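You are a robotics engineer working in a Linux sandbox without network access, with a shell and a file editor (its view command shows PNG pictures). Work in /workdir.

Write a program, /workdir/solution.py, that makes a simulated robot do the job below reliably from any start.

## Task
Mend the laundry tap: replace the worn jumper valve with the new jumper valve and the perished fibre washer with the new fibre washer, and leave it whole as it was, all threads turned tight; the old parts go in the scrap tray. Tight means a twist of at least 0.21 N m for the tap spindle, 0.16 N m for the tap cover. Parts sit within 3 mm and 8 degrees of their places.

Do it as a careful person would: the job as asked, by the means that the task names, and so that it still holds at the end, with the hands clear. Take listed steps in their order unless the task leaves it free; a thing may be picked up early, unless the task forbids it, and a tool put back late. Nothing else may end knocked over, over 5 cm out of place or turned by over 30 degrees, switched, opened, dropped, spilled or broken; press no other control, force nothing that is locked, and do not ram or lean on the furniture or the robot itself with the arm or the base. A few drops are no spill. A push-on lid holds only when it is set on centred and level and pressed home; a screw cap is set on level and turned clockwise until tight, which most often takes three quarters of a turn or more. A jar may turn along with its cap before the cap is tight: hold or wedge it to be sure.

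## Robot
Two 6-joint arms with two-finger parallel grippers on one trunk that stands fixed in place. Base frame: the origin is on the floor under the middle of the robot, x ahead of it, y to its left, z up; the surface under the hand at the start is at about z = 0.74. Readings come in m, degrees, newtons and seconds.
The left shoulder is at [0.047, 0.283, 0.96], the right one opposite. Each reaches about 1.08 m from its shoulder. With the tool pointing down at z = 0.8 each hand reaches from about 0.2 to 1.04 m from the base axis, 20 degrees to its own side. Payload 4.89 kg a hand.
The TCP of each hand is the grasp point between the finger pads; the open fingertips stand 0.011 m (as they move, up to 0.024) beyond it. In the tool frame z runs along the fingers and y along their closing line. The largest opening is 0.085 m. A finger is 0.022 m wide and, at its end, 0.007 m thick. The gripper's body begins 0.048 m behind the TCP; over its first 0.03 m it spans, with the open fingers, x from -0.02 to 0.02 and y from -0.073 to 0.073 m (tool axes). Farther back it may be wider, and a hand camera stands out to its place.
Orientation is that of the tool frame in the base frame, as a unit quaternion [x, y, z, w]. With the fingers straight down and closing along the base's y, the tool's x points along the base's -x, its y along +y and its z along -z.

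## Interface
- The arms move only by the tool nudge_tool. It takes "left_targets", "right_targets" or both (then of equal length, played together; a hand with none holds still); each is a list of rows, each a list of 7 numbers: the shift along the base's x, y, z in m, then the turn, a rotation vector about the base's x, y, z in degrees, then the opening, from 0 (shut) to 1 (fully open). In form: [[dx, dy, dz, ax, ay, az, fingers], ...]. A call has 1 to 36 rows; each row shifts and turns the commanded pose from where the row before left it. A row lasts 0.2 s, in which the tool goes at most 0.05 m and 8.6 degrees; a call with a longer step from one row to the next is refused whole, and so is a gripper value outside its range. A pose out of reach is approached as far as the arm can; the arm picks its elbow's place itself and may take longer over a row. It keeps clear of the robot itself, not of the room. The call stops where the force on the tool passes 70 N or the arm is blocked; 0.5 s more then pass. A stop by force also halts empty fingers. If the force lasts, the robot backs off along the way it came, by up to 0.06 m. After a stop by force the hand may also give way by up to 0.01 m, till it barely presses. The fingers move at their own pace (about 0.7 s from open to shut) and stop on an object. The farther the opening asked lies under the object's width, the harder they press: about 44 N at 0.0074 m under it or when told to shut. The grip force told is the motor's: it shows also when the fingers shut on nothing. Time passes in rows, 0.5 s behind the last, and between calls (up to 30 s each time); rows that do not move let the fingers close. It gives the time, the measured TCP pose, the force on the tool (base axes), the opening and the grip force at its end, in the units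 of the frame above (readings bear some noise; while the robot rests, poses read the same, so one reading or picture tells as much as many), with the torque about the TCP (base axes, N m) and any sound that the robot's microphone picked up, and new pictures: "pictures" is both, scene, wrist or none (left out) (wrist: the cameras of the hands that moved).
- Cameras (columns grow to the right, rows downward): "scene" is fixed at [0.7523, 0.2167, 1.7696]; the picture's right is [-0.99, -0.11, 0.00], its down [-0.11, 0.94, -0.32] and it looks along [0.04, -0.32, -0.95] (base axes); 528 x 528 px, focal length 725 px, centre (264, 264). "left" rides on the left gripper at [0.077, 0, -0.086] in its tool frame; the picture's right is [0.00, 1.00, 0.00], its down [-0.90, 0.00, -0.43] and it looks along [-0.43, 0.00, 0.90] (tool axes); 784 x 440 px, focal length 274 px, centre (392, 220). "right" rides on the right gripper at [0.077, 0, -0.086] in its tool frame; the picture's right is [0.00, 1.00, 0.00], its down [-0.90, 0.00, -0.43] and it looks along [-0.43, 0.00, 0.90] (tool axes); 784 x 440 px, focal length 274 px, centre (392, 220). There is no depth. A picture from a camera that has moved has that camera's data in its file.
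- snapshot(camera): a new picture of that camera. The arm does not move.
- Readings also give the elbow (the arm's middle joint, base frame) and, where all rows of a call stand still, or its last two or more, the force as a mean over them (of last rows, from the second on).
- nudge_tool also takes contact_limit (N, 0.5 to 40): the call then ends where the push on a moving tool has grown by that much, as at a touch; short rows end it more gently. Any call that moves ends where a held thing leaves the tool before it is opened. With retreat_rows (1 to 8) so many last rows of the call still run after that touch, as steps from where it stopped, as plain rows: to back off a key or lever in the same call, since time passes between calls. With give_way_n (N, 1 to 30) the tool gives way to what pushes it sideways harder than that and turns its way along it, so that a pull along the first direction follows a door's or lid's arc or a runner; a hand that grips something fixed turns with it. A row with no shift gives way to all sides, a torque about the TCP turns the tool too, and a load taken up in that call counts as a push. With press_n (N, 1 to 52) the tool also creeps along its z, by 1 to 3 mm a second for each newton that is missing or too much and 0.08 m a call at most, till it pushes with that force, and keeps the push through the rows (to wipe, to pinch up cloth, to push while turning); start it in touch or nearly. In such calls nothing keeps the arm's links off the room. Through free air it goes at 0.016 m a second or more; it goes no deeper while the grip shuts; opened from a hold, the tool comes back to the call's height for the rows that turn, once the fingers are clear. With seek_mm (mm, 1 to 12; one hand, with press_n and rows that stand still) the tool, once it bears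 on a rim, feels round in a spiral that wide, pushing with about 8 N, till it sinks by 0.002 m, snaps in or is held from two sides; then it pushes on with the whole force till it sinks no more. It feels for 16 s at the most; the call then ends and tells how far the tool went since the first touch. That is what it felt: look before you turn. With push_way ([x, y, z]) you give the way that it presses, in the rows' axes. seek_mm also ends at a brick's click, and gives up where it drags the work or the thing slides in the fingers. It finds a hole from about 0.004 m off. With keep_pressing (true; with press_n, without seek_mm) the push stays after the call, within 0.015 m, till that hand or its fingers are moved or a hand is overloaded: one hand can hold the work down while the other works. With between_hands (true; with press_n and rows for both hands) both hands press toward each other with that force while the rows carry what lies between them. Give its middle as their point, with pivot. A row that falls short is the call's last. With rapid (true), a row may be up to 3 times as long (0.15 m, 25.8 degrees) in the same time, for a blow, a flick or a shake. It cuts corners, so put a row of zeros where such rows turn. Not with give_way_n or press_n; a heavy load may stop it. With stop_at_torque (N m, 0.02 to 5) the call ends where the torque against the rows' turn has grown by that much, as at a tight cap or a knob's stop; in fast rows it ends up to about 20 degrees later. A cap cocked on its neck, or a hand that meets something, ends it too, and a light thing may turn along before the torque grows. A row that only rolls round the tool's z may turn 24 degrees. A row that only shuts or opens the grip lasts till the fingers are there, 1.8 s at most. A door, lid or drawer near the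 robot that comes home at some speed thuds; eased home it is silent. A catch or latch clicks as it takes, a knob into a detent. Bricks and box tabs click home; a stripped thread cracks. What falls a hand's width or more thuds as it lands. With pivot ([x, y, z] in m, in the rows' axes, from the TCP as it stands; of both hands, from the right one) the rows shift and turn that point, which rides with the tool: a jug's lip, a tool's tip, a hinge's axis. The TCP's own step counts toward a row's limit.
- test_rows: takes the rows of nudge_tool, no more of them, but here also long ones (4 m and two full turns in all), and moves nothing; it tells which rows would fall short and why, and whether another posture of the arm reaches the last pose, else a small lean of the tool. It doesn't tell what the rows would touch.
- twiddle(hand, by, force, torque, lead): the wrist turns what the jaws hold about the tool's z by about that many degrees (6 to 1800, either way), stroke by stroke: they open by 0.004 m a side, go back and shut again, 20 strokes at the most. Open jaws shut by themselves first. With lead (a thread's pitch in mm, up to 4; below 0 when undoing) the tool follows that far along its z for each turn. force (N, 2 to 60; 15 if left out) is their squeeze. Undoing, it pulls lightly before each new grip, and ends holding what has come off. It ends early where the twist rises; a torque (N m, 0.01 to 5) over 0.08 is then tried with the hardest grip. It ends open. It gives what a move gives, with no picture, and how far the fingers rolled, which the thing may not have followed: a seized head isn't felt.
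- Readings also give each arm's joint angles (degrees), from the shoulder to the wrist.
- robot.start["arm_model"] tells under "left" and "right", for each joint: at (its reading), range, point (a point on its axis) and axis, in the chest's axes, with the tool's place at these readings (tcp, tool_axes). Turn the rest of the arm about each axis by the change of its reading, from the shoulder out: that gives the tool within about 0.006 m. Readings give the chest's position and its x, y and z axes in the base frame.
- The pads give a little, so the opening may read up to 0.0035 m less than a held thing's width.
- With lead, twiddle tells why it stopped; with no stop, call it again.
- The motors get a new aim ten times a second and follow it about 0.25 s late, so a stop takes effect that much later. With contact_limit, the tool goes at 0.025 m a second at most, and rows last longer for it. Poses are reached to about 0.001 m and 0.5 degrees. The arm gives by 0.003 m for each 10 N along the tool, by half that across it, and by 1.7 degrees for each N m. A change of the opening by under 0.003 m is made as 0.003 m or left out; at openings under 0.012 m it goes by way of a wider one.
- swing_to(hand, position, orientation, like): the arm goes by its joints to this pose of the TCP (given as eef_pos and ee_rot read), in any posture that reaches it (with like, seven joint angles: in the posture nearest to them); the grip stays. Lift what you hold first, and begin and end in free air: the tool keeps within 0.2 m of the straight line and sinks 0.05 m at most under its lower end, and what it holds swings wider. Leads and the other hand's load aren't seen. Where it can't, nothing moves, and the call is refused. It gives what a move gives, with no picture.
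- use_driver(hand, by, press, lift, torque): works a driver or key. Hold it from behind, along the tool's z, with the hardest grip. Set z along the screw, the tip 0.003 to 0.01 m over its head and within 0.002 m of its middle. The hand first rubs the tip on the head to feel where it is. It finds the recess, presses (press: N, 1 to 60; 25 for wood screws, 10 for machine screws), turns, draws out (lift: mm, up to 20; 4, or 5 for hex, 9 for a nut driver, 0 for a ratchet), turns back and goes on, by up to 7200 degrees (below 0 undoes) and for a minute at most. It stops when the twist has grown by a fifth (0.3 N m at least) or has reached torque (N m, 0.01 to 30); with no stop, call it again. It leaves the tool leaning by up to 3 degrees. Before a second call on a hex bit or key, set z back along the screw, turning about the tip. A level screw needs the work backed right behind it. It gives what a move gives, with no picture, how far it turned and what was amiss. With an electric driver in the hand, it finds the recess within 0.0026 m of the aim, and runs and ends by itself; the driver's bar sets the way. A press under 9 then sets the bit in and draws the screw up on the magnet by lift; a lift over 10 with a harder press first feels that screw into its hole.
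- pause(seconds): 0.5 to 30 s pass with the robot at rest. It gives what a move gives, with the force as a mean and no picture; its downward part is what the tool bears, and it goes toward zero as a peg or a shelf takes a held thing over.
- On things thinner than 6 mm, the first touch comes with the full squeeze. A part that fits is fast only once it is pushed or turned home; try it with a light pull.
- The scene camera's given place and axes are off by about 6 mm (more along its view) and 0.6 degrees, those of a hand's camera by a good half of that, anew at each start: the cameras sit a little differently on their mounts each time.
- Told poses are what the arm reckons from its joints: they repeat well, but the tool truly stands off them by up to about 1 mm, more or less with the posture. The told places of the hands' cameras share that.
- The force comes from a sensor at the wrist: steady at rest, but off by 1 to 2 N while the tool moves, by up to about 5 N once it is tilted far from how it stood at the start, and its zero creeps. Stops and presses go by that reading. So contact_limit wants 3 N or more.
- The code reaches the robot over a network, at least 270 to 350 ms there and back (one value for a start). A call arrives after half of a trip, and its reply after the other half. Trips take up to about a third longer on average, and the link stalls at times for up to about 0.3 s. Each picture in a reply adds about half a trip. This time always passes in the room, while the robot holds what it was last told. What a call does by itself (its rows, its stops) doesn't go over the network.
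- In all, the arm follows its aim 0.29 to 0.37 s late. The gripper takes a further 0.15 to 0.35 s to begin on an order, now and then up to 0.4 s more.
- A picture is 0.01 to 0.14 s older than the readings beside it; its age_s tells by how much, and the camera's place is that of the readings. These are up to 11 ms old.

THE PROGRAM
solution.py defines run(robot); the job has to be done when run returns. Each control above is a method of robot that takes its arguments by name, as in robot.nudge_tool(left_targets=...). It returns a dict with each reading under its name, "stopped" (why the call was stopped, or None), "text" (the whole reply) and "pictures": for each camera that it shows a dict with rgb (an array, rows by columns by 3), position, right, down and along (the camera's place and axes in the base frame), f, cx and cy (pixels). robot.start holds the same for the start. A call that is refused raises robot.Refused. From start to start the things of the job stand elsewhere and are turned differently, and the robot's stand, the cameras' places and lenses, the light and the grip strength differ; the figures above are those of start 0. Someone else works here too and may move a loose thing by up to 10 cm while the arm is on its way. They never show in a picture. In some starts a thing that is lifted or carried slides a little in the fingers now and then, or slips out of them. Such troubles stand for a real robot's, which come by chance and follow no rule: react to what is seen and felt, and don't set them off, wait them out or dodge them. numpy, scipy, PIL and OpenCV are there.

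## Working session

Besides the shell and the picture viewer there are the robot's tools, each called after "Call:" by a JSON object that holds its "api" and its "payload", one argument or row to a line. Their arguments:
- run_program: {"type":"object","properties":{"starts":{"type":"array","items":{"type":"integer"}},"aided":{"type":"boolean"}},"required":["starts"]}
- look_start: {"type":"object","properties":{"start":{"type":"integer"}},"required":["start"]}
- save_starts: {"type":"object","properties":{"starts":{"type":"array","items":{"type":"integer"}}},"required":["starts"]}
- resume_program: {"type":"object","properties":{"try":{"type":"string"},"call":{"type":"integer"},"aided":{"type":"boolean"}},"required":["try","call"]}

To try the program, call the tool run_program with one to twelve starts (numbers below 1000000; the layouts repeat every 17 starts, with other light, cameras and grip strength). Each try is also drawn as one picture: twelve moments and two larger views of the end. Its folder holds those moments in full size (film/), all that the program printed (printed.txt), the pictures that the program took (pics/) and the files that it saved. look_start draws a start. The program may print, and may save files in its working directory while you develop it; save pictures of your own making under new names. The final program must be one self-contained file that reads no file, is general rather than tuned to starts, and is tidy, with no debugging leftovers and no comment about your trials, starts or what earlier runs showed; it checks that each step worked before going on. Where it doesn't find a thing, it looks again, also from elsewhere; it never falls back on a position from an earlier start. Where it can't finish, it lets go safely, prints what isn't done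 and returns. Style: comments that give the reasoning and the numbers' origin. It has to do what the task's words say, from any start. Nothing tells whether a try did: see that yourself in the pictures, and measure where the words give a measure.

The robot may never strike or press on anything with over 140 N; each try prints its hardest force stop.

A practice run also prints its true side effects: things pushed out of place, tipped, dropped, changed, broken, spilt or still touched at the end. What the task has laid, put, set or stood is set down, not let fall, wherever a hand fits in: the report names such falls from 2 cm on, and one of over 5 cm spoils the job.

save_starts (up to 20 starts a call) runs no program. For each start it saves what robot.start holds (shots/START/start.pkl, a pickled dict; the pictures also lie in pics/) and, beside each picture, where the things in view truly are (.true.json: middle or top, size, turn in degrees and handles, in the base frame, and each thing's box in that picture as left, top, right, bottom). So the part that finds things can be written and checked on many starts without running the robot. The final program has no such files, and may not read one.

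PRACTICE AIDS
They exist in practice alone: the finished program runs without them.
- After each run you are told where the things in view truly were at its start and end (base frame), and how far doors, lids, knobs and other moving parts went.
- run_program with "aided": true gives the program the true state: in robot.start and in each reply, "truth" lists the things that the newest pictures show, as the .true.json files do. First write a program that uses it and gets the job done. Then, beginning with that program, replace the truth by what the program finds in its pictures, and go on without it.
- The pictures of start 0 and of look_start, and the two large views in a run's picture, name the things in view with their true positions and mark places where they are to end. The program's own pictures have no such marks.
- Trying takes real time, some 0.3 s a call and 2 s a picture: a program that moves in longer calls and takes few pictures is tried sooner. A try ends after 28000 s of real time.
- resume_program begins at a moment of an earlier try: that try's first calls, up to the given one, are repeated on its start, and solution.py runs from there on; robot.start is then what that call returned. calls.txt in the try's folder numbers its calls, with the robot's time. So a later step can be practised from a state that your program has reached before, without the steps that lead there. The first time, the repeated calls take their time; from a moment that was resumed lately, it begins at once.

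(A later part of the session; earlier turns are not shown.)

```bash
cd /workdir; cat src/0_head.py src/a_geometry.py src/b_things.py
```

```text
"""Mends the laundry tap."""
import contextlib
import copy
import itertools
from typing import NamedTuple

import cv2
import numpy as np
from scipy import ndimage
from scipy.optimize import least_squares
from scipy.spatial.transform import Rotation

MM = 0.001
X, Y, UP = np.eye(3)


# ---------------------------------------------------------------- geometry

def turn(vector):
    """Rotation matrix of a rotation vector in degrees."""
    return cv2.Rodrigues(np.radians(np.asarray(vector, float)))[0]


def turn_between(start, end):
    """Rotation vector (degrees, base axes) that takes one orientation to another."""
    return Rotation.from_matrix(end @ start.T).as_rotvec(degrees=True)


def unit(vector):
    return vector / (np.linalg.norm(vector, axis=-1, keepdims=True) + 1e-12)


def angle(a, b):
    return float(np.degrees(np.arccos(np.clip(unit(a) @ unit(b), -1, 1))))


def swing(start, end):
    """The shortest rotation from one direction to another."""
    axis = np.cross(start, end)
    return turn(angle(start, end) * (unit(axis) if np.linalg.norm(axis) > 1e-9 else X))


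def apart(a, b):
    """Distance of two points, seen from above."""
    return float(np.hypot(*(a - b)[:2]))


def wrapped(degrees, period=360):
    return (degrees + period / 2) % period - period / 2


def at_height(point, z):
    return np.array([point[0], point[1], z])


class Pose(NamedTuple):
    R: np.ndarray = np.eye(3)
    p: np.ndarray = np.zeros(3)

    def __call__(self, points):
        return points @ self.R.T + self.p

    def __matmul__(self, other):
        return Pose(self.R @ other.R, self(other.p))

    def inverse(self):
        return Pose(self.R.T, -self.p @ self.R)

    def shifted(self, by):
        return Pose(self.R, self.p + by)

    @property
    def axis(self):
        return self.R[:, 2]

    @property
    def tilt(self):
        return angle(self.axis, UP)

    @property
    def bearing(self):
        """Which way the axis leans."""
        return float(np.degrees(np.arctan2(self.axis[1], self.axis[0])))

    @property
    def yaw(self):
        return float(np.degrees(np.arctan2(self.R[1, 0], self.R[0, 0])))


class Lathe:
    """A body turned from an outline of (radius, height) corners in mm, listed anticlockwise.

    With 4 or 6 sides it is a prism, whose radii are measured to the flats. `longer` draws a
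    four-sided one out to an oblong, by that many mm at each end of x and y.
    """
    CELL, BORDER = 0.25 * MM, 8

    def __init__(self, outline, sides=36, place=Pose(), longer=(0, 0)):
        self.outline, self.longer = np.array(outline) * MM, np.array(longer) * MM
        self.sides, self.place, self.back = sides, place, place.inverse()
        # Signed distance to the outline, as a picture in (radius, height).
        self.cell = max(self.CELL, np.ptp(self.outline, axis=0).max() / 400)
        self.corner = self.outline.min(0) * [0, 1] - self.BORDER * self.cell
        cells = (self.outline - self.corner) / self.cell
        cells[self.outline[:, 0] == 0, 0] = 0
        solid = np.zeros(np.ceil(cells.max(0)).astype(int)[::-1] + self.BORDER, np.uint8)
        cv2.fillPoly(solid, [np.round(cells).astype(np.int32)], 1)
        outside, inside = (ndimage.distance_transform_edt(m) for m in (1 - solid, solid))
        self.field = (outside - np.maximum(inside - 1, 0)) * self.cell

    def raised(self, by):
        twin = copy.copy(self)
        twin.place = self.place.shifted(by * UP)
        twin.back = twin.place.inverse()
        return twin

    def distance(self, points):
        """Distance of points from the body, below zero inside it."""
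        x, y, z = np.moveaxis(self.back(points), -1, 0)
        if self.sides == 4:
            r = np.maximum(np.maximum(abs(x) - self.longer[0], abs(y) - self.longer[1]), 0)
        elif self.sides == 6:
            r = np.maximum(abs(x), 0.5 * abs(x) + 0.866 * abs(y))
        else:
            r = np.hypot(x, y)
        u, v = (r - self.corner[0]) / self.cell + 0.5, (z - self.corner[1]) / self.cell + 0.5
        cu, cv = np.minimum(u, self.field.shape[1] - 1), np.clip(v, 0, self.field.shape[0] - 1)
        return self.field[cv.astype(int), cu.astype(int)] + np.hypot(u - cu, v - cv) * self.cell

    def mesh(self):
        """Its edges as (start, end, one face's normal, the other's) and faces as (middle, area)."""
        around = (np.arange(self.sides) + 0.5) * 2 * np.pi / self.sides
        ring = np.column_stack([np.cos(around), np.sin(around)])
        ring /= np.cos(np.pi / self.sides) if self.sides < 8 else 1
        here = self.place(np.array([np.column_stack([r * ring + np.sign(r * ring) * self.longer,
                                                     np.full(self.sides, z)]) for r, z in self.outline]))
        beside, above = np.roll(here, -1, 1), np.roll(here, -1, 0)
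        across = np.roll(above, -1, 1)
        area = np.cross(across - here, above - beside) / 2
        normal = unit(area)
        edges = np.concatenate([np.stack([here, beside, normal, np.roll(normal, 1, 0)], 2),
                                np.stack([here, above, normal, np.roll(normal, 1, 1)], 2)]).reshape(-1, 4, 3)
        real = np.linalg.norm(edges[:, 2:], axis=2).min(1) > 0.5
        faces = np.stack([(here + beside + above + across) / 4, area], 2).reshape(-1, 2, 3)
        return edges[real], faces[np.linalg.norm(faces[:, 1], axis=1) > 1e-9]


class Shape:
    """A union of lathes, with points along its edges (for pictures) and over its faces."""

    def __init__(self, *lathes, spacing=2.5 * MM):
        self.lathes = lathes
        edges, faces = (np.concatenate(kind) for kind in zip(*(lathe.mesh() for lathe in lathes)))
        run = edges[:, 1] - edges[:, 0]
        count = np.maximum(np.round(np.linalg.norm(run, axis=1) / spacing), 1).astype(int)
        which = np.repeat(np.arange(len(edges)), count)
        share = np.concatenate([(np.arange(n) + 0.5) / n for n in count])
        points = edges[which, 0] + share[:, None] * run[which]
        outer = self.distance(points) > -0.6 * MM
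        self.points, which = points[outer], which[outer]
        self.runs, self.normals = (run / count[:, None])[which], edges[which, 2:]
        # A bend of over 30 degrees shows from any side, a gentler one only as the outline.
        self.sharp = np.einsum("ij,ij->i", self.normals[:, 0], self.normals[:, 1]) < 0.866
        self.faces = faces[self.distance(faces[:, 0]) > -0.6 * MM]
        self.middle = (self.points.min(0) + self.points.max(0)) / 2
        self.radius = np.linalg.norm(self.points - self.middle, axis=1).max()

    def distance(self, points):
        return np.min([lathe.distance(points) for lathe in self.lathes], axis=0)


def box(length, width, low, high, place=Pose()):
    half = min(length, width) / 2
    return Lathe([(0, low), (half, low), (half, high), (0, high)], 4, place, (length / 2 - half, width / 2 - half))


def level(height, bearing=0):
    """The place of a lathe that lies level at that height (mm) and points along that bearing."""
    return Pose(turn(bearing * UP) @ turn(90 * Y), height * MM * UP)


# ---------------------------------------------------------------- the things of the job
# Outlines are in mm, measured in close pictures from above and from the side. Heights on the
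# tap count from the board that its plate stands on.

# Colours as ranges of warmth (log R/B), greenness (log GG/RB) and lightness (mean log), each
# taken relative to the blue board, which cancels a camera's cast and the light.
BOARD_COLOUR = np.array([-0.22, 0.04, 4.75])
COLOURS = {
    "board": ((-0.12, 0.12), (-0.09, 0.10), (-0.7, 0.6)),
    "red": ((0.7, 3), (-3, -0.35), (-2, 1)),
    "brass": ((0.75, 3), (0.15, 2), (-1.6, 0.45)),
    "chrome": ((0.11, 0.5), (-0.12, 0.12), (-0.5, 2)),
    "verdigris": ((-0.25, 0.6), (0.38, 2), (-1.6, 0.5)),
    "brown": ((0.42, 0.95), (-0.2, 0.14), (-1.6, 0.25)),
    "green": ((-0.05, 0.45), (0.14, 0.45), (-1, 0.3)),
    "yellow": ((0.5, 3), (0.25, 2), (-1, 1.2)),
    "paper": ((0.13, 0.6), (-0.12, 0.12), (0.2, 2)),
}

HANDLE_ARM = [(0, 9), (4.4, 9), (4.3, 17.5), (6.3, 23.5), (6.3, 26), (5.5, 28), (4, 29), (0, 29)]
VALVE_SHAPE = Shape(Lathe([(0, 0), (8.5, 0), (9, 2.5), (9, 5), (3, 5), (3, 34), (1.8, 35.5), (0, 36)], 24))
WASHER_SHAPE = Shape(Lathe([(12.3, 0), (19, 0), (19, 3), (12.3, 3)]))
TAP_SHAPE = Shape(Lathe([(0, 0), (55, 0), (55, 19), (52.5, 22), (0, 22)], 4, longer=(20, 0)),      # plate
                  Lathe([(0, 19), (8, 19), (8, 106), (0, 111)], 16, level(48)),                     # spout
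                  Lathe([(0, 22), (27.5, 22), (27.5, 27), (19, 27.5), (19, 60), (27, 60), (27, 66), (20, 66), (20, 74.5),
                         (16, 74.5), (16, 80.7), (11.75, 80.7), (11.75, 83), (9.9, 83), (9.9, 66), (0, 66)]))
TRAY_SHAPE = Shape(Lathe([(0, 0), (45, 0), (45, 22), (42, 22), (42, 4), (0, 4)], 4, longer=(0, 15)), spacing=5 * MM)
# The leaflet is a sheet that leans back on a prop; its origin is the middle of its foot.
LEAFLET_SHAPE = Shape(box(420, 4, 0, 297, Pose(turn(27 * X))), spacing=20 * MM)
TAP_TOP = 148 * MM
PITCH, THREAD_TURNS = 1.5 * MM, 4       # of both threads, as felt in undoing them
TABLE, PEG = -9 * MM, 10 * MM           # the table's top and the shelf of the washer's peg, from the board
TRAY_FLOOR, PLATE = 4 * MM, 22 * MM     # from the undersides of tray and tap


class Part(NamedTuple):
    name: str
    shape: Shape
    colour: str
    seat: float             # the height of its foot on the tap
    entry: float            # the height of what it has to pass over on the way there
    width: float            # across the grip
    band: tuple             # from where to where along its axis it has that width
    tips: float             # where the fingertips are on it for fitting, from its foot
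    lying: float = None     # the tilt at which it rests on its side
    repeat: int = 0         # degrees from one flat or arm to the next; 0 if it is round
    tight: float = 0        # the twist that its thread needs, in N m


def part_in_mm(name, shape, colour, seat, entry, width, band, tips, **more):
    return Part(name, shape, colour, seat * MM, entry * MM, width * MM, (band[0] * MM, band[1] * MM), tips * MM, **more)


BUTTON = part_in_mm("tap button", Shape(Lathe([(0, 8), (3, 8), (3, 0), (8.2, 0), (8.8, 1.4), (9, 3), (9, 9), (8.8, 10.6), (8.2, 12), (0, 12)], 24)),
              "red", 136, 143, 18, (0, 12), 1.5, lying=90)
HANDLE = part_in_mm("cross handle", Shape(Lathe([(5.3, 0), (10.8, 0), (11.5, 0.7), (11.5, 18.5), (10, 20), (5.3, 20)]),
                                    *(Lathe(HANDLE_ARM, 20, level(11, bearing)) for bearing in (0, 90, 180, 270))),
              "chrome", 116, 143, 58, (7, 15), 2, repeat=90)
COVER = part_in_mm("tap cover", Shape(Lathe([(21.5, 0), (26, 0), (26, 37), (23.5, 38), (23.5, 42), (17, 42), (17, 46), (10.5, 46),
                                       (10.5, 40), (21.5, 37)])),
             "chrome", 66, 143, 52, (0, 37), 14.5, lying=90, tight=0.16)
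SPINDLE = part_in_mm("tap spindle", Shape(Lathe([(0, 27), (4, 27), (4, 0), (9.5, 0), (9.5, 40), (4.6, 40), (4.6, 61), (2.7, 61), (2.7, 67),
                                           (2, 68), (0, 68)], 24), Lathe([(5, 9), (14.5, 9), (14.5, 27), (5, 27)], 6)),
               "brass", 75, 102, 29, (9, 27), 12, lying=90, repeat=60, tight=0.21)
OLD_VALVE = part_in_mm("worn jumper valve", VALVE_SHAPE, "verdigris", 66, 83, 6, (6, 34), 20.3, lying=101)
NEW_VALVE = OLD_VALVE._replace(name="jumper valve", colour="brass")
OLD_WASHER = part_in_mm("perished fibre washer", WASHER_SHAPE, "brown", 80.7, 102, 38, (0, 3), -4.5)
NEW_WASHER = OLD_WASHER._replace(name="fibre washer", colour="red")


def mounted(*parts):
    """The lathes of these parts at their places on the tap."""
    return [lathe.raised(part.seat) for part in parts for lathe in part.shape.lathes]
```

```bash
cd /workdir; cat src/c_vision.py src/c2_search.py
```

```text
# ---------------------------------------------------------------- pictures

SLOPE_UNIT = 1 / 8000       # brightness slopes are kept as 16-bit numbers, which halves a picture's memory


def tip_reach(opening):
    """How far the fingertips stand beyond the TCP (felt on the board at these openings)."""
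    return float(np.interp(opening / MM, [0, 18, 29, 38, 52, 58, 70, 85],
                           [24.3, 24, 23.5, 22.5, 20.5, 19, 16, 11])) * MM


def finger_blocks(opening):
    """Pad, finger and links of both fingers, each as the 8 corners of a block in tool axes."""
    half, tip = opening / 2 / MM, tip_reach(opening) / MM
    # Two cross-sections each, as (half width in x, inner y, outer y, z), from side views of a gripper.
    blocks = [((11, half, half + 7.5, tip), (11, half, half + 7.5, tip - 38)),
              ((8, half + 7, half + 12, tip - 6), (8, half + 7, half + 15, tip - 38)),
              ((13, half, half + 16, tip - 38), (14, half, half + 30, tip - 54)),
              ((20, half, half + 30, tip - 54), (20, 5, 66 + half / 5, -80))]
    return np.array([[(sx * x, side * y, z) for x, inner, outer, z in block
                      for sx, y in ((-1, inner), (1, inner), (1, outer), (-1, outer))]
                     for block in blocks for side in (-1, 1)]) * MM


class Picture:
    """A camera picture with its pose, its edges and the part that the fingers leave free."""

    def __init__(self, data, mount=Pose(), tool=None, opening=0.0, board_colour=BOARD_COLOUR):
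        self.rgb = data["rgb"]
        self.size = np.array(self.rgb.shape[1::-1])
        self.f, self.centre = data["f"], np.array([data["cx"], data["cy"]]) - 0.5
        # A hand camera is placed from the TCP: its own told place strays 1 to 2 mm from that reading.
        self.told = Pose(np.column_stack([data[k] for k in ("right", "down", "along")]),
                         np.array(data["position"]) if tool is None else tool.p)
        self.tool, self.opening = tool, opening
        self.remount(mount)
        smooth = self.smooth()
        # Edges count relative to the brightness around them, so that shade doesn't weaken them.
        shade = cv2.GaussianBlur(smooth.mean(2), (0, 0), 3)[..., None] + 20
        gx, gy = (cv2.Scharr(smooth, cv2.CV_32F, *d) / (32 * shade) for d in ((1, 0), (0, 1)))
        self.slope = [np.int16(g / SLOPE_UNIT) for g in (gx, gy)]
        # For searching: each edge's direction as a complex number of twice its angle, spread a little.
        twice = np.dstack([(gx * gx - gy * gy).mean(2), 2 * (gx * gy).mean(2)])
        twice /= (gx * gx + gy * gy).mean(2)[..., None] + 0.04 ** 2
        self.edges = cv2.GaussianBlur(twice, (0, 0), 1.0).view(np.complex64)[..., 0]
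        self.recolour(board_colour)

    def smooth(self):
        return cv2.GaussianBlur(self.rgb.astype(np.float32), (0, 0), 0.6)

    def tone(self):
        """Warmth, greenness and lightness of each pixel."""
        return np.log(self.smooth() + 6) @ np.float32([[1, -1, 1 / 3], [0, 2, 1 / 3], [-1, -1, 1 / 3]])

    def recolour(self, board_colour):
        self.board_colour, self.last_map = board_colour, {}

    def remount(self, mount):
        self.camera = self.told @ mount
        self.free = np.ones(self.rgb.shape[:2], np.uint8)
        if self.tool is not None:
            for block in finger_blocks(self.opening):
                cv2.fillConvexPoly(self.free, cv2.convexHull(self.project(self.tool(block)).astype(np.int32)), 0)
            self.free[-45:] = 0         # the gripper's body
            self.free = cv2.erode(self.free, np.ones((5, 5), np.uint8))

    def without(self, bodies):
        """The same picture, with what these (shape, pose) bodies cover counted as unseen."""
        twin = copy.copy(self)
        twin.free = self.free.copy()
        for shape, pose in bodies:
            hull = cv2.convexHull(self.project(pose(shape.points)).astype(np.int32))
            cv2.polylines(cv2.fillConvexPoly(twin.free, hull, 0), [hull], True, 0, 7)
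        return twin

    def coloured(self, colour):
        """A map that is 1 where the picture has that colour and 0 elsewhere."""
        if colour not in self.last_map:
            low, high = np.array(COLOURS[colour]).T + self.board_colour
            self.last_map = {colour: cv2.inRange(self.tone(), low, high).astype(np.float32) / 255}
        return self.last_map[colour]

    def pixels(self, points):
        """Where points that are given in the camera's axes fall."""
        return self.centre + self.f * points[..., :2] / np.maximum(points[..., 2:], 0.02)

    def project(self, points):
        return self.pixels(self.camera.inverse()(points))

    def on_level(self, pixels, z):
        """The points at height z that these pixels show."""
        rays = np.insert((pixels - self.centre) / self.f, 2, 1, axis=-1) @ self.camera.R.T
        return self.camera.p + rays * (z - self.camera.p[2]) / rays[..., 2:]

    def read(self, image, pixels):
        """The values of a map of this picture at these pixels; zero beyond its border."""
        spots = np.asarray(pixels, np.float32)
        flat = spots.reshape(-1, 2)
        rows = np.resize(flat, (len(flat) // 1024 + 1, 1024, 2))
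        values = cv2.remap(image, rows, None, cv2.INTER_LINEAR)
        return values.reshape(-1, *image.shape[2:])[:len(flat)].reshape(spots.shape[:-1] + image.shape[2:])

    def shows(self, points):
        """Which points lie in the picture and not behind a finger."""
        pixels = self.project(points)
        seen = self.read(self.free, pixels) > 0
        if self.tool is not None:       # the camera looks in between the pads
            inside = abs(self.tool.inverse()(points) - [0, 0, 0.01]) < [0.04, self.opening / 2 - 0.5 * MM, 0.05]
            seen |= inside.all(-1)
        return seen & (abs(pixels - self.size / 2) < self.size / 2 - 6).all(-1)


SIGHT_STEPS = np.cumsum(np.linspace(0.8, 8, 40)) * MM      # fine near a point, for thin walls


def in_sight(picture, points, bodies):
    """Which points the camera sees, past these (shape, pose) bodies."""
    seen = picture.shows(points)
    rays = unit(picture.camera.p - points)
    for shape, pose in bodies:
        back = pose.inverse()
        start, way = back(points), rays @ pose.R
        nearest = np.linalg.norm(np.cross(start - shape.middle, way), axis=1)
        test = np.flatnonzero(seen & (nearest < shape.radius))
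        if len(test):
            steps = SIGHT_STEPS[SIGHT_STEPS < np.linalg.norm(start[test] - shape.middle, axis=1).max() + shape.radius]
            seen[test] = shape.distance(start[test, None] + steps[:, None] * way[test, None]).min(1) > -0.3 * MM
    return seen


def outline_points(picture, shape, pose, others=()):
    """The shape's edge points that show: (points, their normals in the picture, pixels each stands for)."""
    facing = np.einsum("ijk,ik->ij", shape.normals, pose.inverse()(picture.camera.p) - shape.points) > 0
    which = np.flatnonzero((facing[:, 0] != facing[:, 1]) | (shape.sharp & facing[:, 0]))
    which = which[in_sight(picture, pose(shape.points[which]), [(shape, pose), *others])]
    points, half = shape.points[which], shape.runs[which] / 2
    run = picture.project(pose(points + half)) - picture.project(pose(points - half))
    return points, unit(run)[:, ::-1] * [1, -1], np.linalg.norm(run, axis=1)


def edges_near(picture, pixels, normals, blur):
    """For each point the offset (pixels, along its normal) of a like edge, and how sure that is (0 to 1)."""
    steps = np.arange(-np.ceil(2 * blur) - 1, np.ceil(2 * blur) + 1.1, 0.5)
    gx, gy = (picture.read(s, pixels[:, None] + steps[:, None] * normals[:, None]) * SLOPE_UNIT for s in picture.slope)
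    nx, ny = normals.T[:, :, None, None]
    across, along = ((gx * nx + gy * ny) ** 2).mean(2), ((gx * ny - gy * nx) ** 2).mean(2)
    size = np.sqrt(across)
    before, here, after = size[:, :-2], size[:, 1:-1], size[:, 2:]
    peak = (here > before) & (here >= after)
    offset = steps[1:-1] + 0.25 * (after - before) / np.maximum(2 * here - before - after, 1e-6)
    # Grain alone gives slopes of about 0.01; an edge over 30 degrees askew is another thing's.
    sure = np.maximum(across - 3 * along, 0) / (across + along + 0.03 ** 2)
    weight = np.where(peak, sure[:, 1:-1] * np.exp(-0.5 * (offset / blur) ** 2), 0)
    best = np.arange(len(pixels)), weight.argmax(1)
    return np.where(peak[best], offset[best], 0), weight[best]


def align(pictures, shape, placed, spread, others=(), blurs=(3, 2, 1.4, 1, 0.7), remounted=None):
    """Least squares on edges: the figures x for which the shape at placed(x) fits the pictures best.

    `spread` says how far each figure may be expected to stray from zero. With `remounted`,
    x also moves the camera on its mount.
    """
    x, spread = np.zeros(len(spread)), np.array(spread, float)
    for blur in blurs:
        found = []
        for picture in pictures:
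            if remounted:
                picture.remount(remounted(x))
            points, normals, lengths = outline_points(picture, shape, placed(x), others)
            if len(points):
                pixels = picture.project(placed(x)(points))
                offsets, sure = edges_near(picture, pixels, normals, blur)
                found.append((picture, points, normals, pixels + offsets[:, None] * normals, np.sqrt(sure * lengths)))

        def misfit(x):
            pose, rows = placed(x), [x / spread]
            for picture, points, normals, goals, weights in found:
                camera = picture.told @ remounted(x) if remounted else picture.camera
                rows.append(weights * ((picture.pixels((camera.inverse() @ pose)(points)) - goals) * normals).sum(1))
            return np.concatenate(rows)

        now = misfit(x)
        slopes = np.column_stack([(misfit(x + step) - now) * 1000 for step in np.diag(spread / 1000)])
        x = x - spread * np.linalg.lstsq(slopes, now, rcond=None)[0]
    return x


def slide(image, pixels, weights, reach):
    """Weighted sums of a map over these pixels, for all their even shifts within `reach` pixels."""
    height, width = image.shape
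    shifts = np.arange(-reach, reach + 1, 2)
    u, v = (np.clip(np.round(pixels[:, k, None]).astype(int) + shifts, 0, end - 1)
            for k, end in ((0, width), (1, height)))
    return np.tensordot(weights, image[v[:, :, None], u[:, None, :]], 1).real


def edge_scores(picture, shape, pose, reach, others=()):
    """How many pixels of the shape's edges meet like edges in the picture, for each shift of it."""
    points, normals, lengths = outline_points(picture, shape, pose, others)
    twice = (normals[:, 0] - 1j * normals[:, 1]) ** 2
    # A quarter is taken off, so that a pose doesn't win by showing more edges alone.
    return slide(picture.edges, picture.project(pose(points)), twice * lengths, reach) - 0.25 * lengths.sum()


# ---------------------------------------------------------------- finding things

COLOUR_WEIGHT = 0.1     # for a small part, surface then counts about half as much as outline


def grid(middle, reach, step):
    """Points in a box about `middle` that reaches that far to each side, as an array of x by y by z."""
    lines = [m + step * np.arange(-round(r / step), round(r / step) + 1) for m, r in zip(middle, reach)]
    return np.stack(np.meshgrid(*lines, indexing="ij", copy=False), -1, dtype=np.float32)


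def votes(pictures, maps, points):
    """The mean of the maps at each point, over the pictures that show it, and how many those are."""
    total = count = 0
    for picture, image in zip(pictures, maps):
        seen = picture.read(np.dstack([image * picture.free, picture.free]), picture.project(points))
        total, count = total + seen[..., 0], count + seen[..., 1]
    return total / np.maximum(count, 0.5), count


def place_by_colour(pictures, colour, inside, outside, middle, reach, yaws):
    """Where a big upright thing stands: its `inside` points have the colour and its `outside` points don't.

    Gives the pose and the difference between the two shares, which is near 1 for a good match.
    """
    maps = [picture.coloured(colour) for picture in pictures]
    for step in (8 * MM, 2 * MM):
        places, found = grid(middle, (*reach, 0), step).reshape(-1, 3), []
        for yaw in yaws:
            shares = [votes(pictures, maps, places[:, None] + np.float32(points @ turn(yaw * UP).T))[0].mean(1)
                      for points in (inside, outside)]
            contrast = shares[0] - shares[1]
            found.append((contrast.max(), yaw, places[contrast.argmax()]))
        contrast, yaw, middle = max(found, key=lambda entry: entry[0])
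        reach, yaws = (10 * MM, 10 * MM), yaw + np.arange(-12, 13, 2)
    return Pose(turn(yaw * UP), np.array(middle, float)), contrast


def rectangle(length, width, height):
    """Points round a level rectangle with these measures in mm."""
    side = np.linspace(-1, 1, 4, endpoint=False)
    corners = np.concatenate([[(s, -1), (1, s), (-s, 1), (-1, -s)] for s in side])
    return np.column_stack([corners * [length / 2, width / 2], np.full(len(corners), height)]) * MM


def colour_spots(pictures, part, points, allowed):
    """Of a grid's allowed points those, best first, round which most pictures agree on the part's colour."""
    maps = [cv2.dilate(picture.coloured(part.colour), np.ones((3, 3))) for picture in pictures]
    share, count = votes(pictures, maps, points[allowed])
    solid = np.zeros(allowed.shape, np.float32)
    solid[allowed] = np.clip(2 * share - 1, 0, 1) * np.clip(count - 1, 0, 2)
    size = part.shape.radius / np.linalg.norm(points[0, 0, 1] - points[0, 0, 0])
    dense = ndimage.gaussian_filter(solid, size / 2, mode="constant")
    peaks = (dense == ndimage.maximum_filter(dense, int(size) | 1)) & (dense > 0.01)
    return list(points[peaks][np.argsort(-dense[peaks])].astype(float))


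def showing_faces(picture, shape, pose, others):
    """The middles of the shape's faces that show, and the area of each in pixels."""
    middles, areas = pose(shape.faces[:, 0]), shape.faces[:, 1] @ pose.R.T
    to_camera = picture.camera.p - middles
    pixels = (areas * to_camera).sum(1) * picture.f ** 2 / np.linalg.norm(to_camera, axis=1) ** 3
    which = np.flatnonzero(pixels > 0)
    which = which[in_sight(picture, middles[which], [(shape, pose), *others])]
    return middles[which], pixels[which]


class Match(NamedTuple):
    outline: float          # pixels of outline in view
    edges: float            # the share of them that lie on an edge
    surface: float          # pixels of surface in view
    colour: float           # the share of them that have the colour

    @property
    def score(self):
        return self.outline * (self.edges - 0.25) + COLOUR_WEIGHT * self.surface * (self.colour - 0.5)


def match(pictures, shape, pose, others=(), colour=None):
    """How well the pictures bear a pose out."""
    outline, surface = np.zeros(2), np.zeros(2)
    for picture in pictures:
        points, normals, lengths = outline_points(picture, shape, pose, others)
        if len(points):
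            outline += lengths.sum(), lengths @ edges_near(picture, picture.project(pose(points)), normals, 0.8)[1]
        if colour:
            middles, areas = showing_faces(picture, shape, pose, others)
            surface += areas.sum(), areas @ picture.read(picture.coloured(colour), picture.project(middles))
    return Match(outline[0], outline[1] / max(outline[0], 1), surface[0], surface[1] / max(surface[0], 1))


def shift_scores(picture, shape, pose, reach, others, colour):
    """The score of a match, for each even shift of the shape within `reach` pixels."""
    scores = edge_scores(picture, shape, pose, reach, others)
    if colour:
        middles, areas = showing_faces(picture, shape, pose, others)
        coloured = slide(picture.coloured(colour), picture.project(middles), areas, reach)
        scores = scores + COLOUR_WEIGHT * (coloured - 0.5 * areas.sum())
    return scores


def is_still_at(picture, shape, pose, tolerance, others=(), colour=None):
    """False if the shape doesn't show within the tolerance of that pose, or shows far better beside it."""
    scores = shift_scores(picture, shape, pose, 24, others, colour)
    shifts = np.arange(-24, 25, 2) * picture.camera.inverse()(pose(shape.middle))[2] / picture.f
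    return scores[np.hypot(shifts[:, None], shifts) <= tolerance].max() > max(0.62 * scores.max(), 0)


def gap(points, bodies):
    """The least distance of the points from these (shape, pose) bodies, as far as it is under 0.1 m."""
    least = 0.1
    for shape, pose in bodies:
        local = pose.inverse()(points)
        near = local[np.linalg.norm(local - shape.middle, axis=-1) < shape.radius + least]
        least = min(least, shape.distance(near).min(initial=least))
    return least


def refine(pictures, shape, pose, others=(), shift=(3, 3, 3), rotation=(8, 8, 8), **options):
    """The pose nearby that fits best, if it may stray by so many mm and degrees along the base's axes."""
    middle = pose(shape.middle)

    def placed(x):
        R = turn(x[3:]) @ pose.R
        return Pose(R, middle + x[:3] * MM - R @ shape.middle)

    return placed(align(pictures, shape, placed, np.maximum([*shift, *rotation], 1e-3), others, **options))


def orientations(part, step=18):
    """Orientations that cover every way in which the part can look different."""
    tilts = np.arange(0, 181 if part.lying else 91, step)       # washer and handle look alike either way up
    rolls = np.arange(0, part.repeat, 20 if part.repeat == 60 else step) if part.repeat else [0]
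    return [turn(bearing * UP) @ turn(tilt * Y) @ turn(roll * UP) for tilt in tilts for roll in rolls
            for bearing in np.linspace(0, 360, max(round(360 * np.sin(np.radians(tilt)) / step), 1), endpoint=False)]


def guesses(pictures, part, near, reach, others, floor):
    """Poses of the part within `reach` of a point, best first: each orientation is slid over each picture."""
    shape = part.shape
    middles = grid(near, [reach] * 3, 1.5 * MM).reshape(-1, 3)
    views = []
    for picture in pictures:
        shifts = np.round((picture.project(middles) - picture.project(near)) / 2).astype(int)
        span = abs(shifts).max()
        views.append((picture, 2 * span, (shifts + span) @ [1, 2 * span + 1]))
    found = []
    for R in orientations(part):
        pose = Pose(R, near - R @ shape.middle)
        total = sum(shift_scores(picture, shape, pose, span, others, part.colour).ravel()[index]
                    for picture, span, index in views)
        total = np.where(middles[:, 2] - near[2] + pose(shape.points)[:, 2].min() > floor - 4 * MM, total, -np.inf)
        found.append((total.max(), pose.shifted(middles[total.argmax()] - near)))
    return [pose for _, pose in sorted(found, key=lambda entry: -entry[0])]


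def recognise(pictures, part, near, others, floor, *known):
    """The pose of the part near a point that the pictures bear out best, of those that don't sink into other things."""
    poses = (pose for pose in guesses(pictures, part, near, 15 * MM, others, floor)
             if gap(pose(part.shape.points), others) > -4 * MM)
    poses = [refine(pictures, part.shape, pose, others) for pose in itertools.islice(poses, 8)]
    return max([*known, *poses], key=lambda pose: match(pictures, part.shape, pose, others, part.colour).score, default=None)


def calibrated(pictures, mount, tap):
    """The hand camera's true mount and the tap's place, from pictures all round the whole tap.

    As the hand turns, an error of the mount turns with it and one of the tap's place doesn't.
    """
    head = Shape(*mounted(BUTTON, HANDLE))
    whole = Shape(*mounted(BUTTON, HANDLE, COVER), *TAP_SHAPE.lathes)
    middle, reach, seen = tap(head.middle), 30, []
    for picture in pictures:
        picture.remount(mount)
        scores = edge_scores(picture, head, tap, reach)
        seen.append(picture.project(middle) + 2 * np.array(np.unravel_index(scores.argmax(), scores.shape))[::-1] - reach)

    def mount_at(x):
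        return Pose(turn(x[:3]) @ mount.R, mount.p + x[3:6] * MM)

    def tap_at(x):
        return Pose(turn(x[8] * UP) @ tap.R, tap.p + np.append(x[6:8], 0) * MM)

    def misfit(x):
        return np.concatenate([x / [0.5, 0.5, 0.5, 5, 5, 5, 20, 20, 5]] + [
            picture.pixels((picture.told @ mount_at(x)).inverse()(tap_at(x)(head.middle))) - pixel
            for picture, pixel in zip(pictures, seen)])

    rough = least_squares(misfit, np.zeros(9), loss="soft_l1").x
    x = rough + align(pictures, whole, lambda x: tap_at(rough + x), [1, 1, 1, 5, 5, 5, 5, 5, 5],
                      blurs=(3, 2, 2, 1.4, 1.4, 1, 1, 0.7, 0.7), remounted=lambda x: mount_at(rough + x))
    return mount_at(x), tap_at(x), match(pictures, whole, tap_at(x))


class Ground:
    """The bench from above: where the board is bare, and where something bulky stands that isn't of the job."""
    STEP = 3 * MM

    def __init__(self, pictures, tap, known):
        self.points = grid(tap.p - [0.14, 0.03, 0], (0.36, 0.27, 0), self.STEP)[:, :, 0]
        self.middle, self.radius = self.points.mean((0, 1)), 0.5
        self.top = tap.p[2] + 45 * MM       # heights can't be seen this way; this is a low basket's
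        bare, seen = votes(pictures, [picture.coloured("board") for picture in pictures], self.points)
        edgy = votes(pictures, [abs(picture.edges) for picture in pictures], self.points)[0]
        # The table has nearly the board's colour, so the board is the smooth stretch round the tap.
        stretches = ndimage.label((bare > 0.6) & (edgy < 0.2) & (seen > 1.5))[0]
        around = np.bincount(stretches[self.cells(tap(rectangle(200, 160, 0)))], minlength=2)
        self.room = ndimage.distance_transform_edt(np.pad(stretches == 1 + around[1:].argmax(), 1))[1:-1, 1:-1] * self.STEP
        covered = (bare < 0.15) & (seen > 0.5)
        for shape, pose in known:
            covered &= shape.distance(pose.inverse()(self.points)) > 15 * MM
        # Only what is over 6 cm across counts: the parts themselves are smaller.
        self.clear = ndimage.distance_transform_edt(~ndimage.binary_opening(covered, np.ones((21, 21)))) * self.STEP

    def cells(self, points):
        index = np.round((points - self.points[0, 0])[..., :2] / self.STEP).astype(int)
        return tuple(np.moveaxis(np.clip(index, 0, np.array(self.points.shape[:2]) - 1), -1, 0))

    def distance(self, points):
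        return np.hypot(self.clear[self.cells(points)], np.maximum(points[..., 2] - self.top, 0))
```

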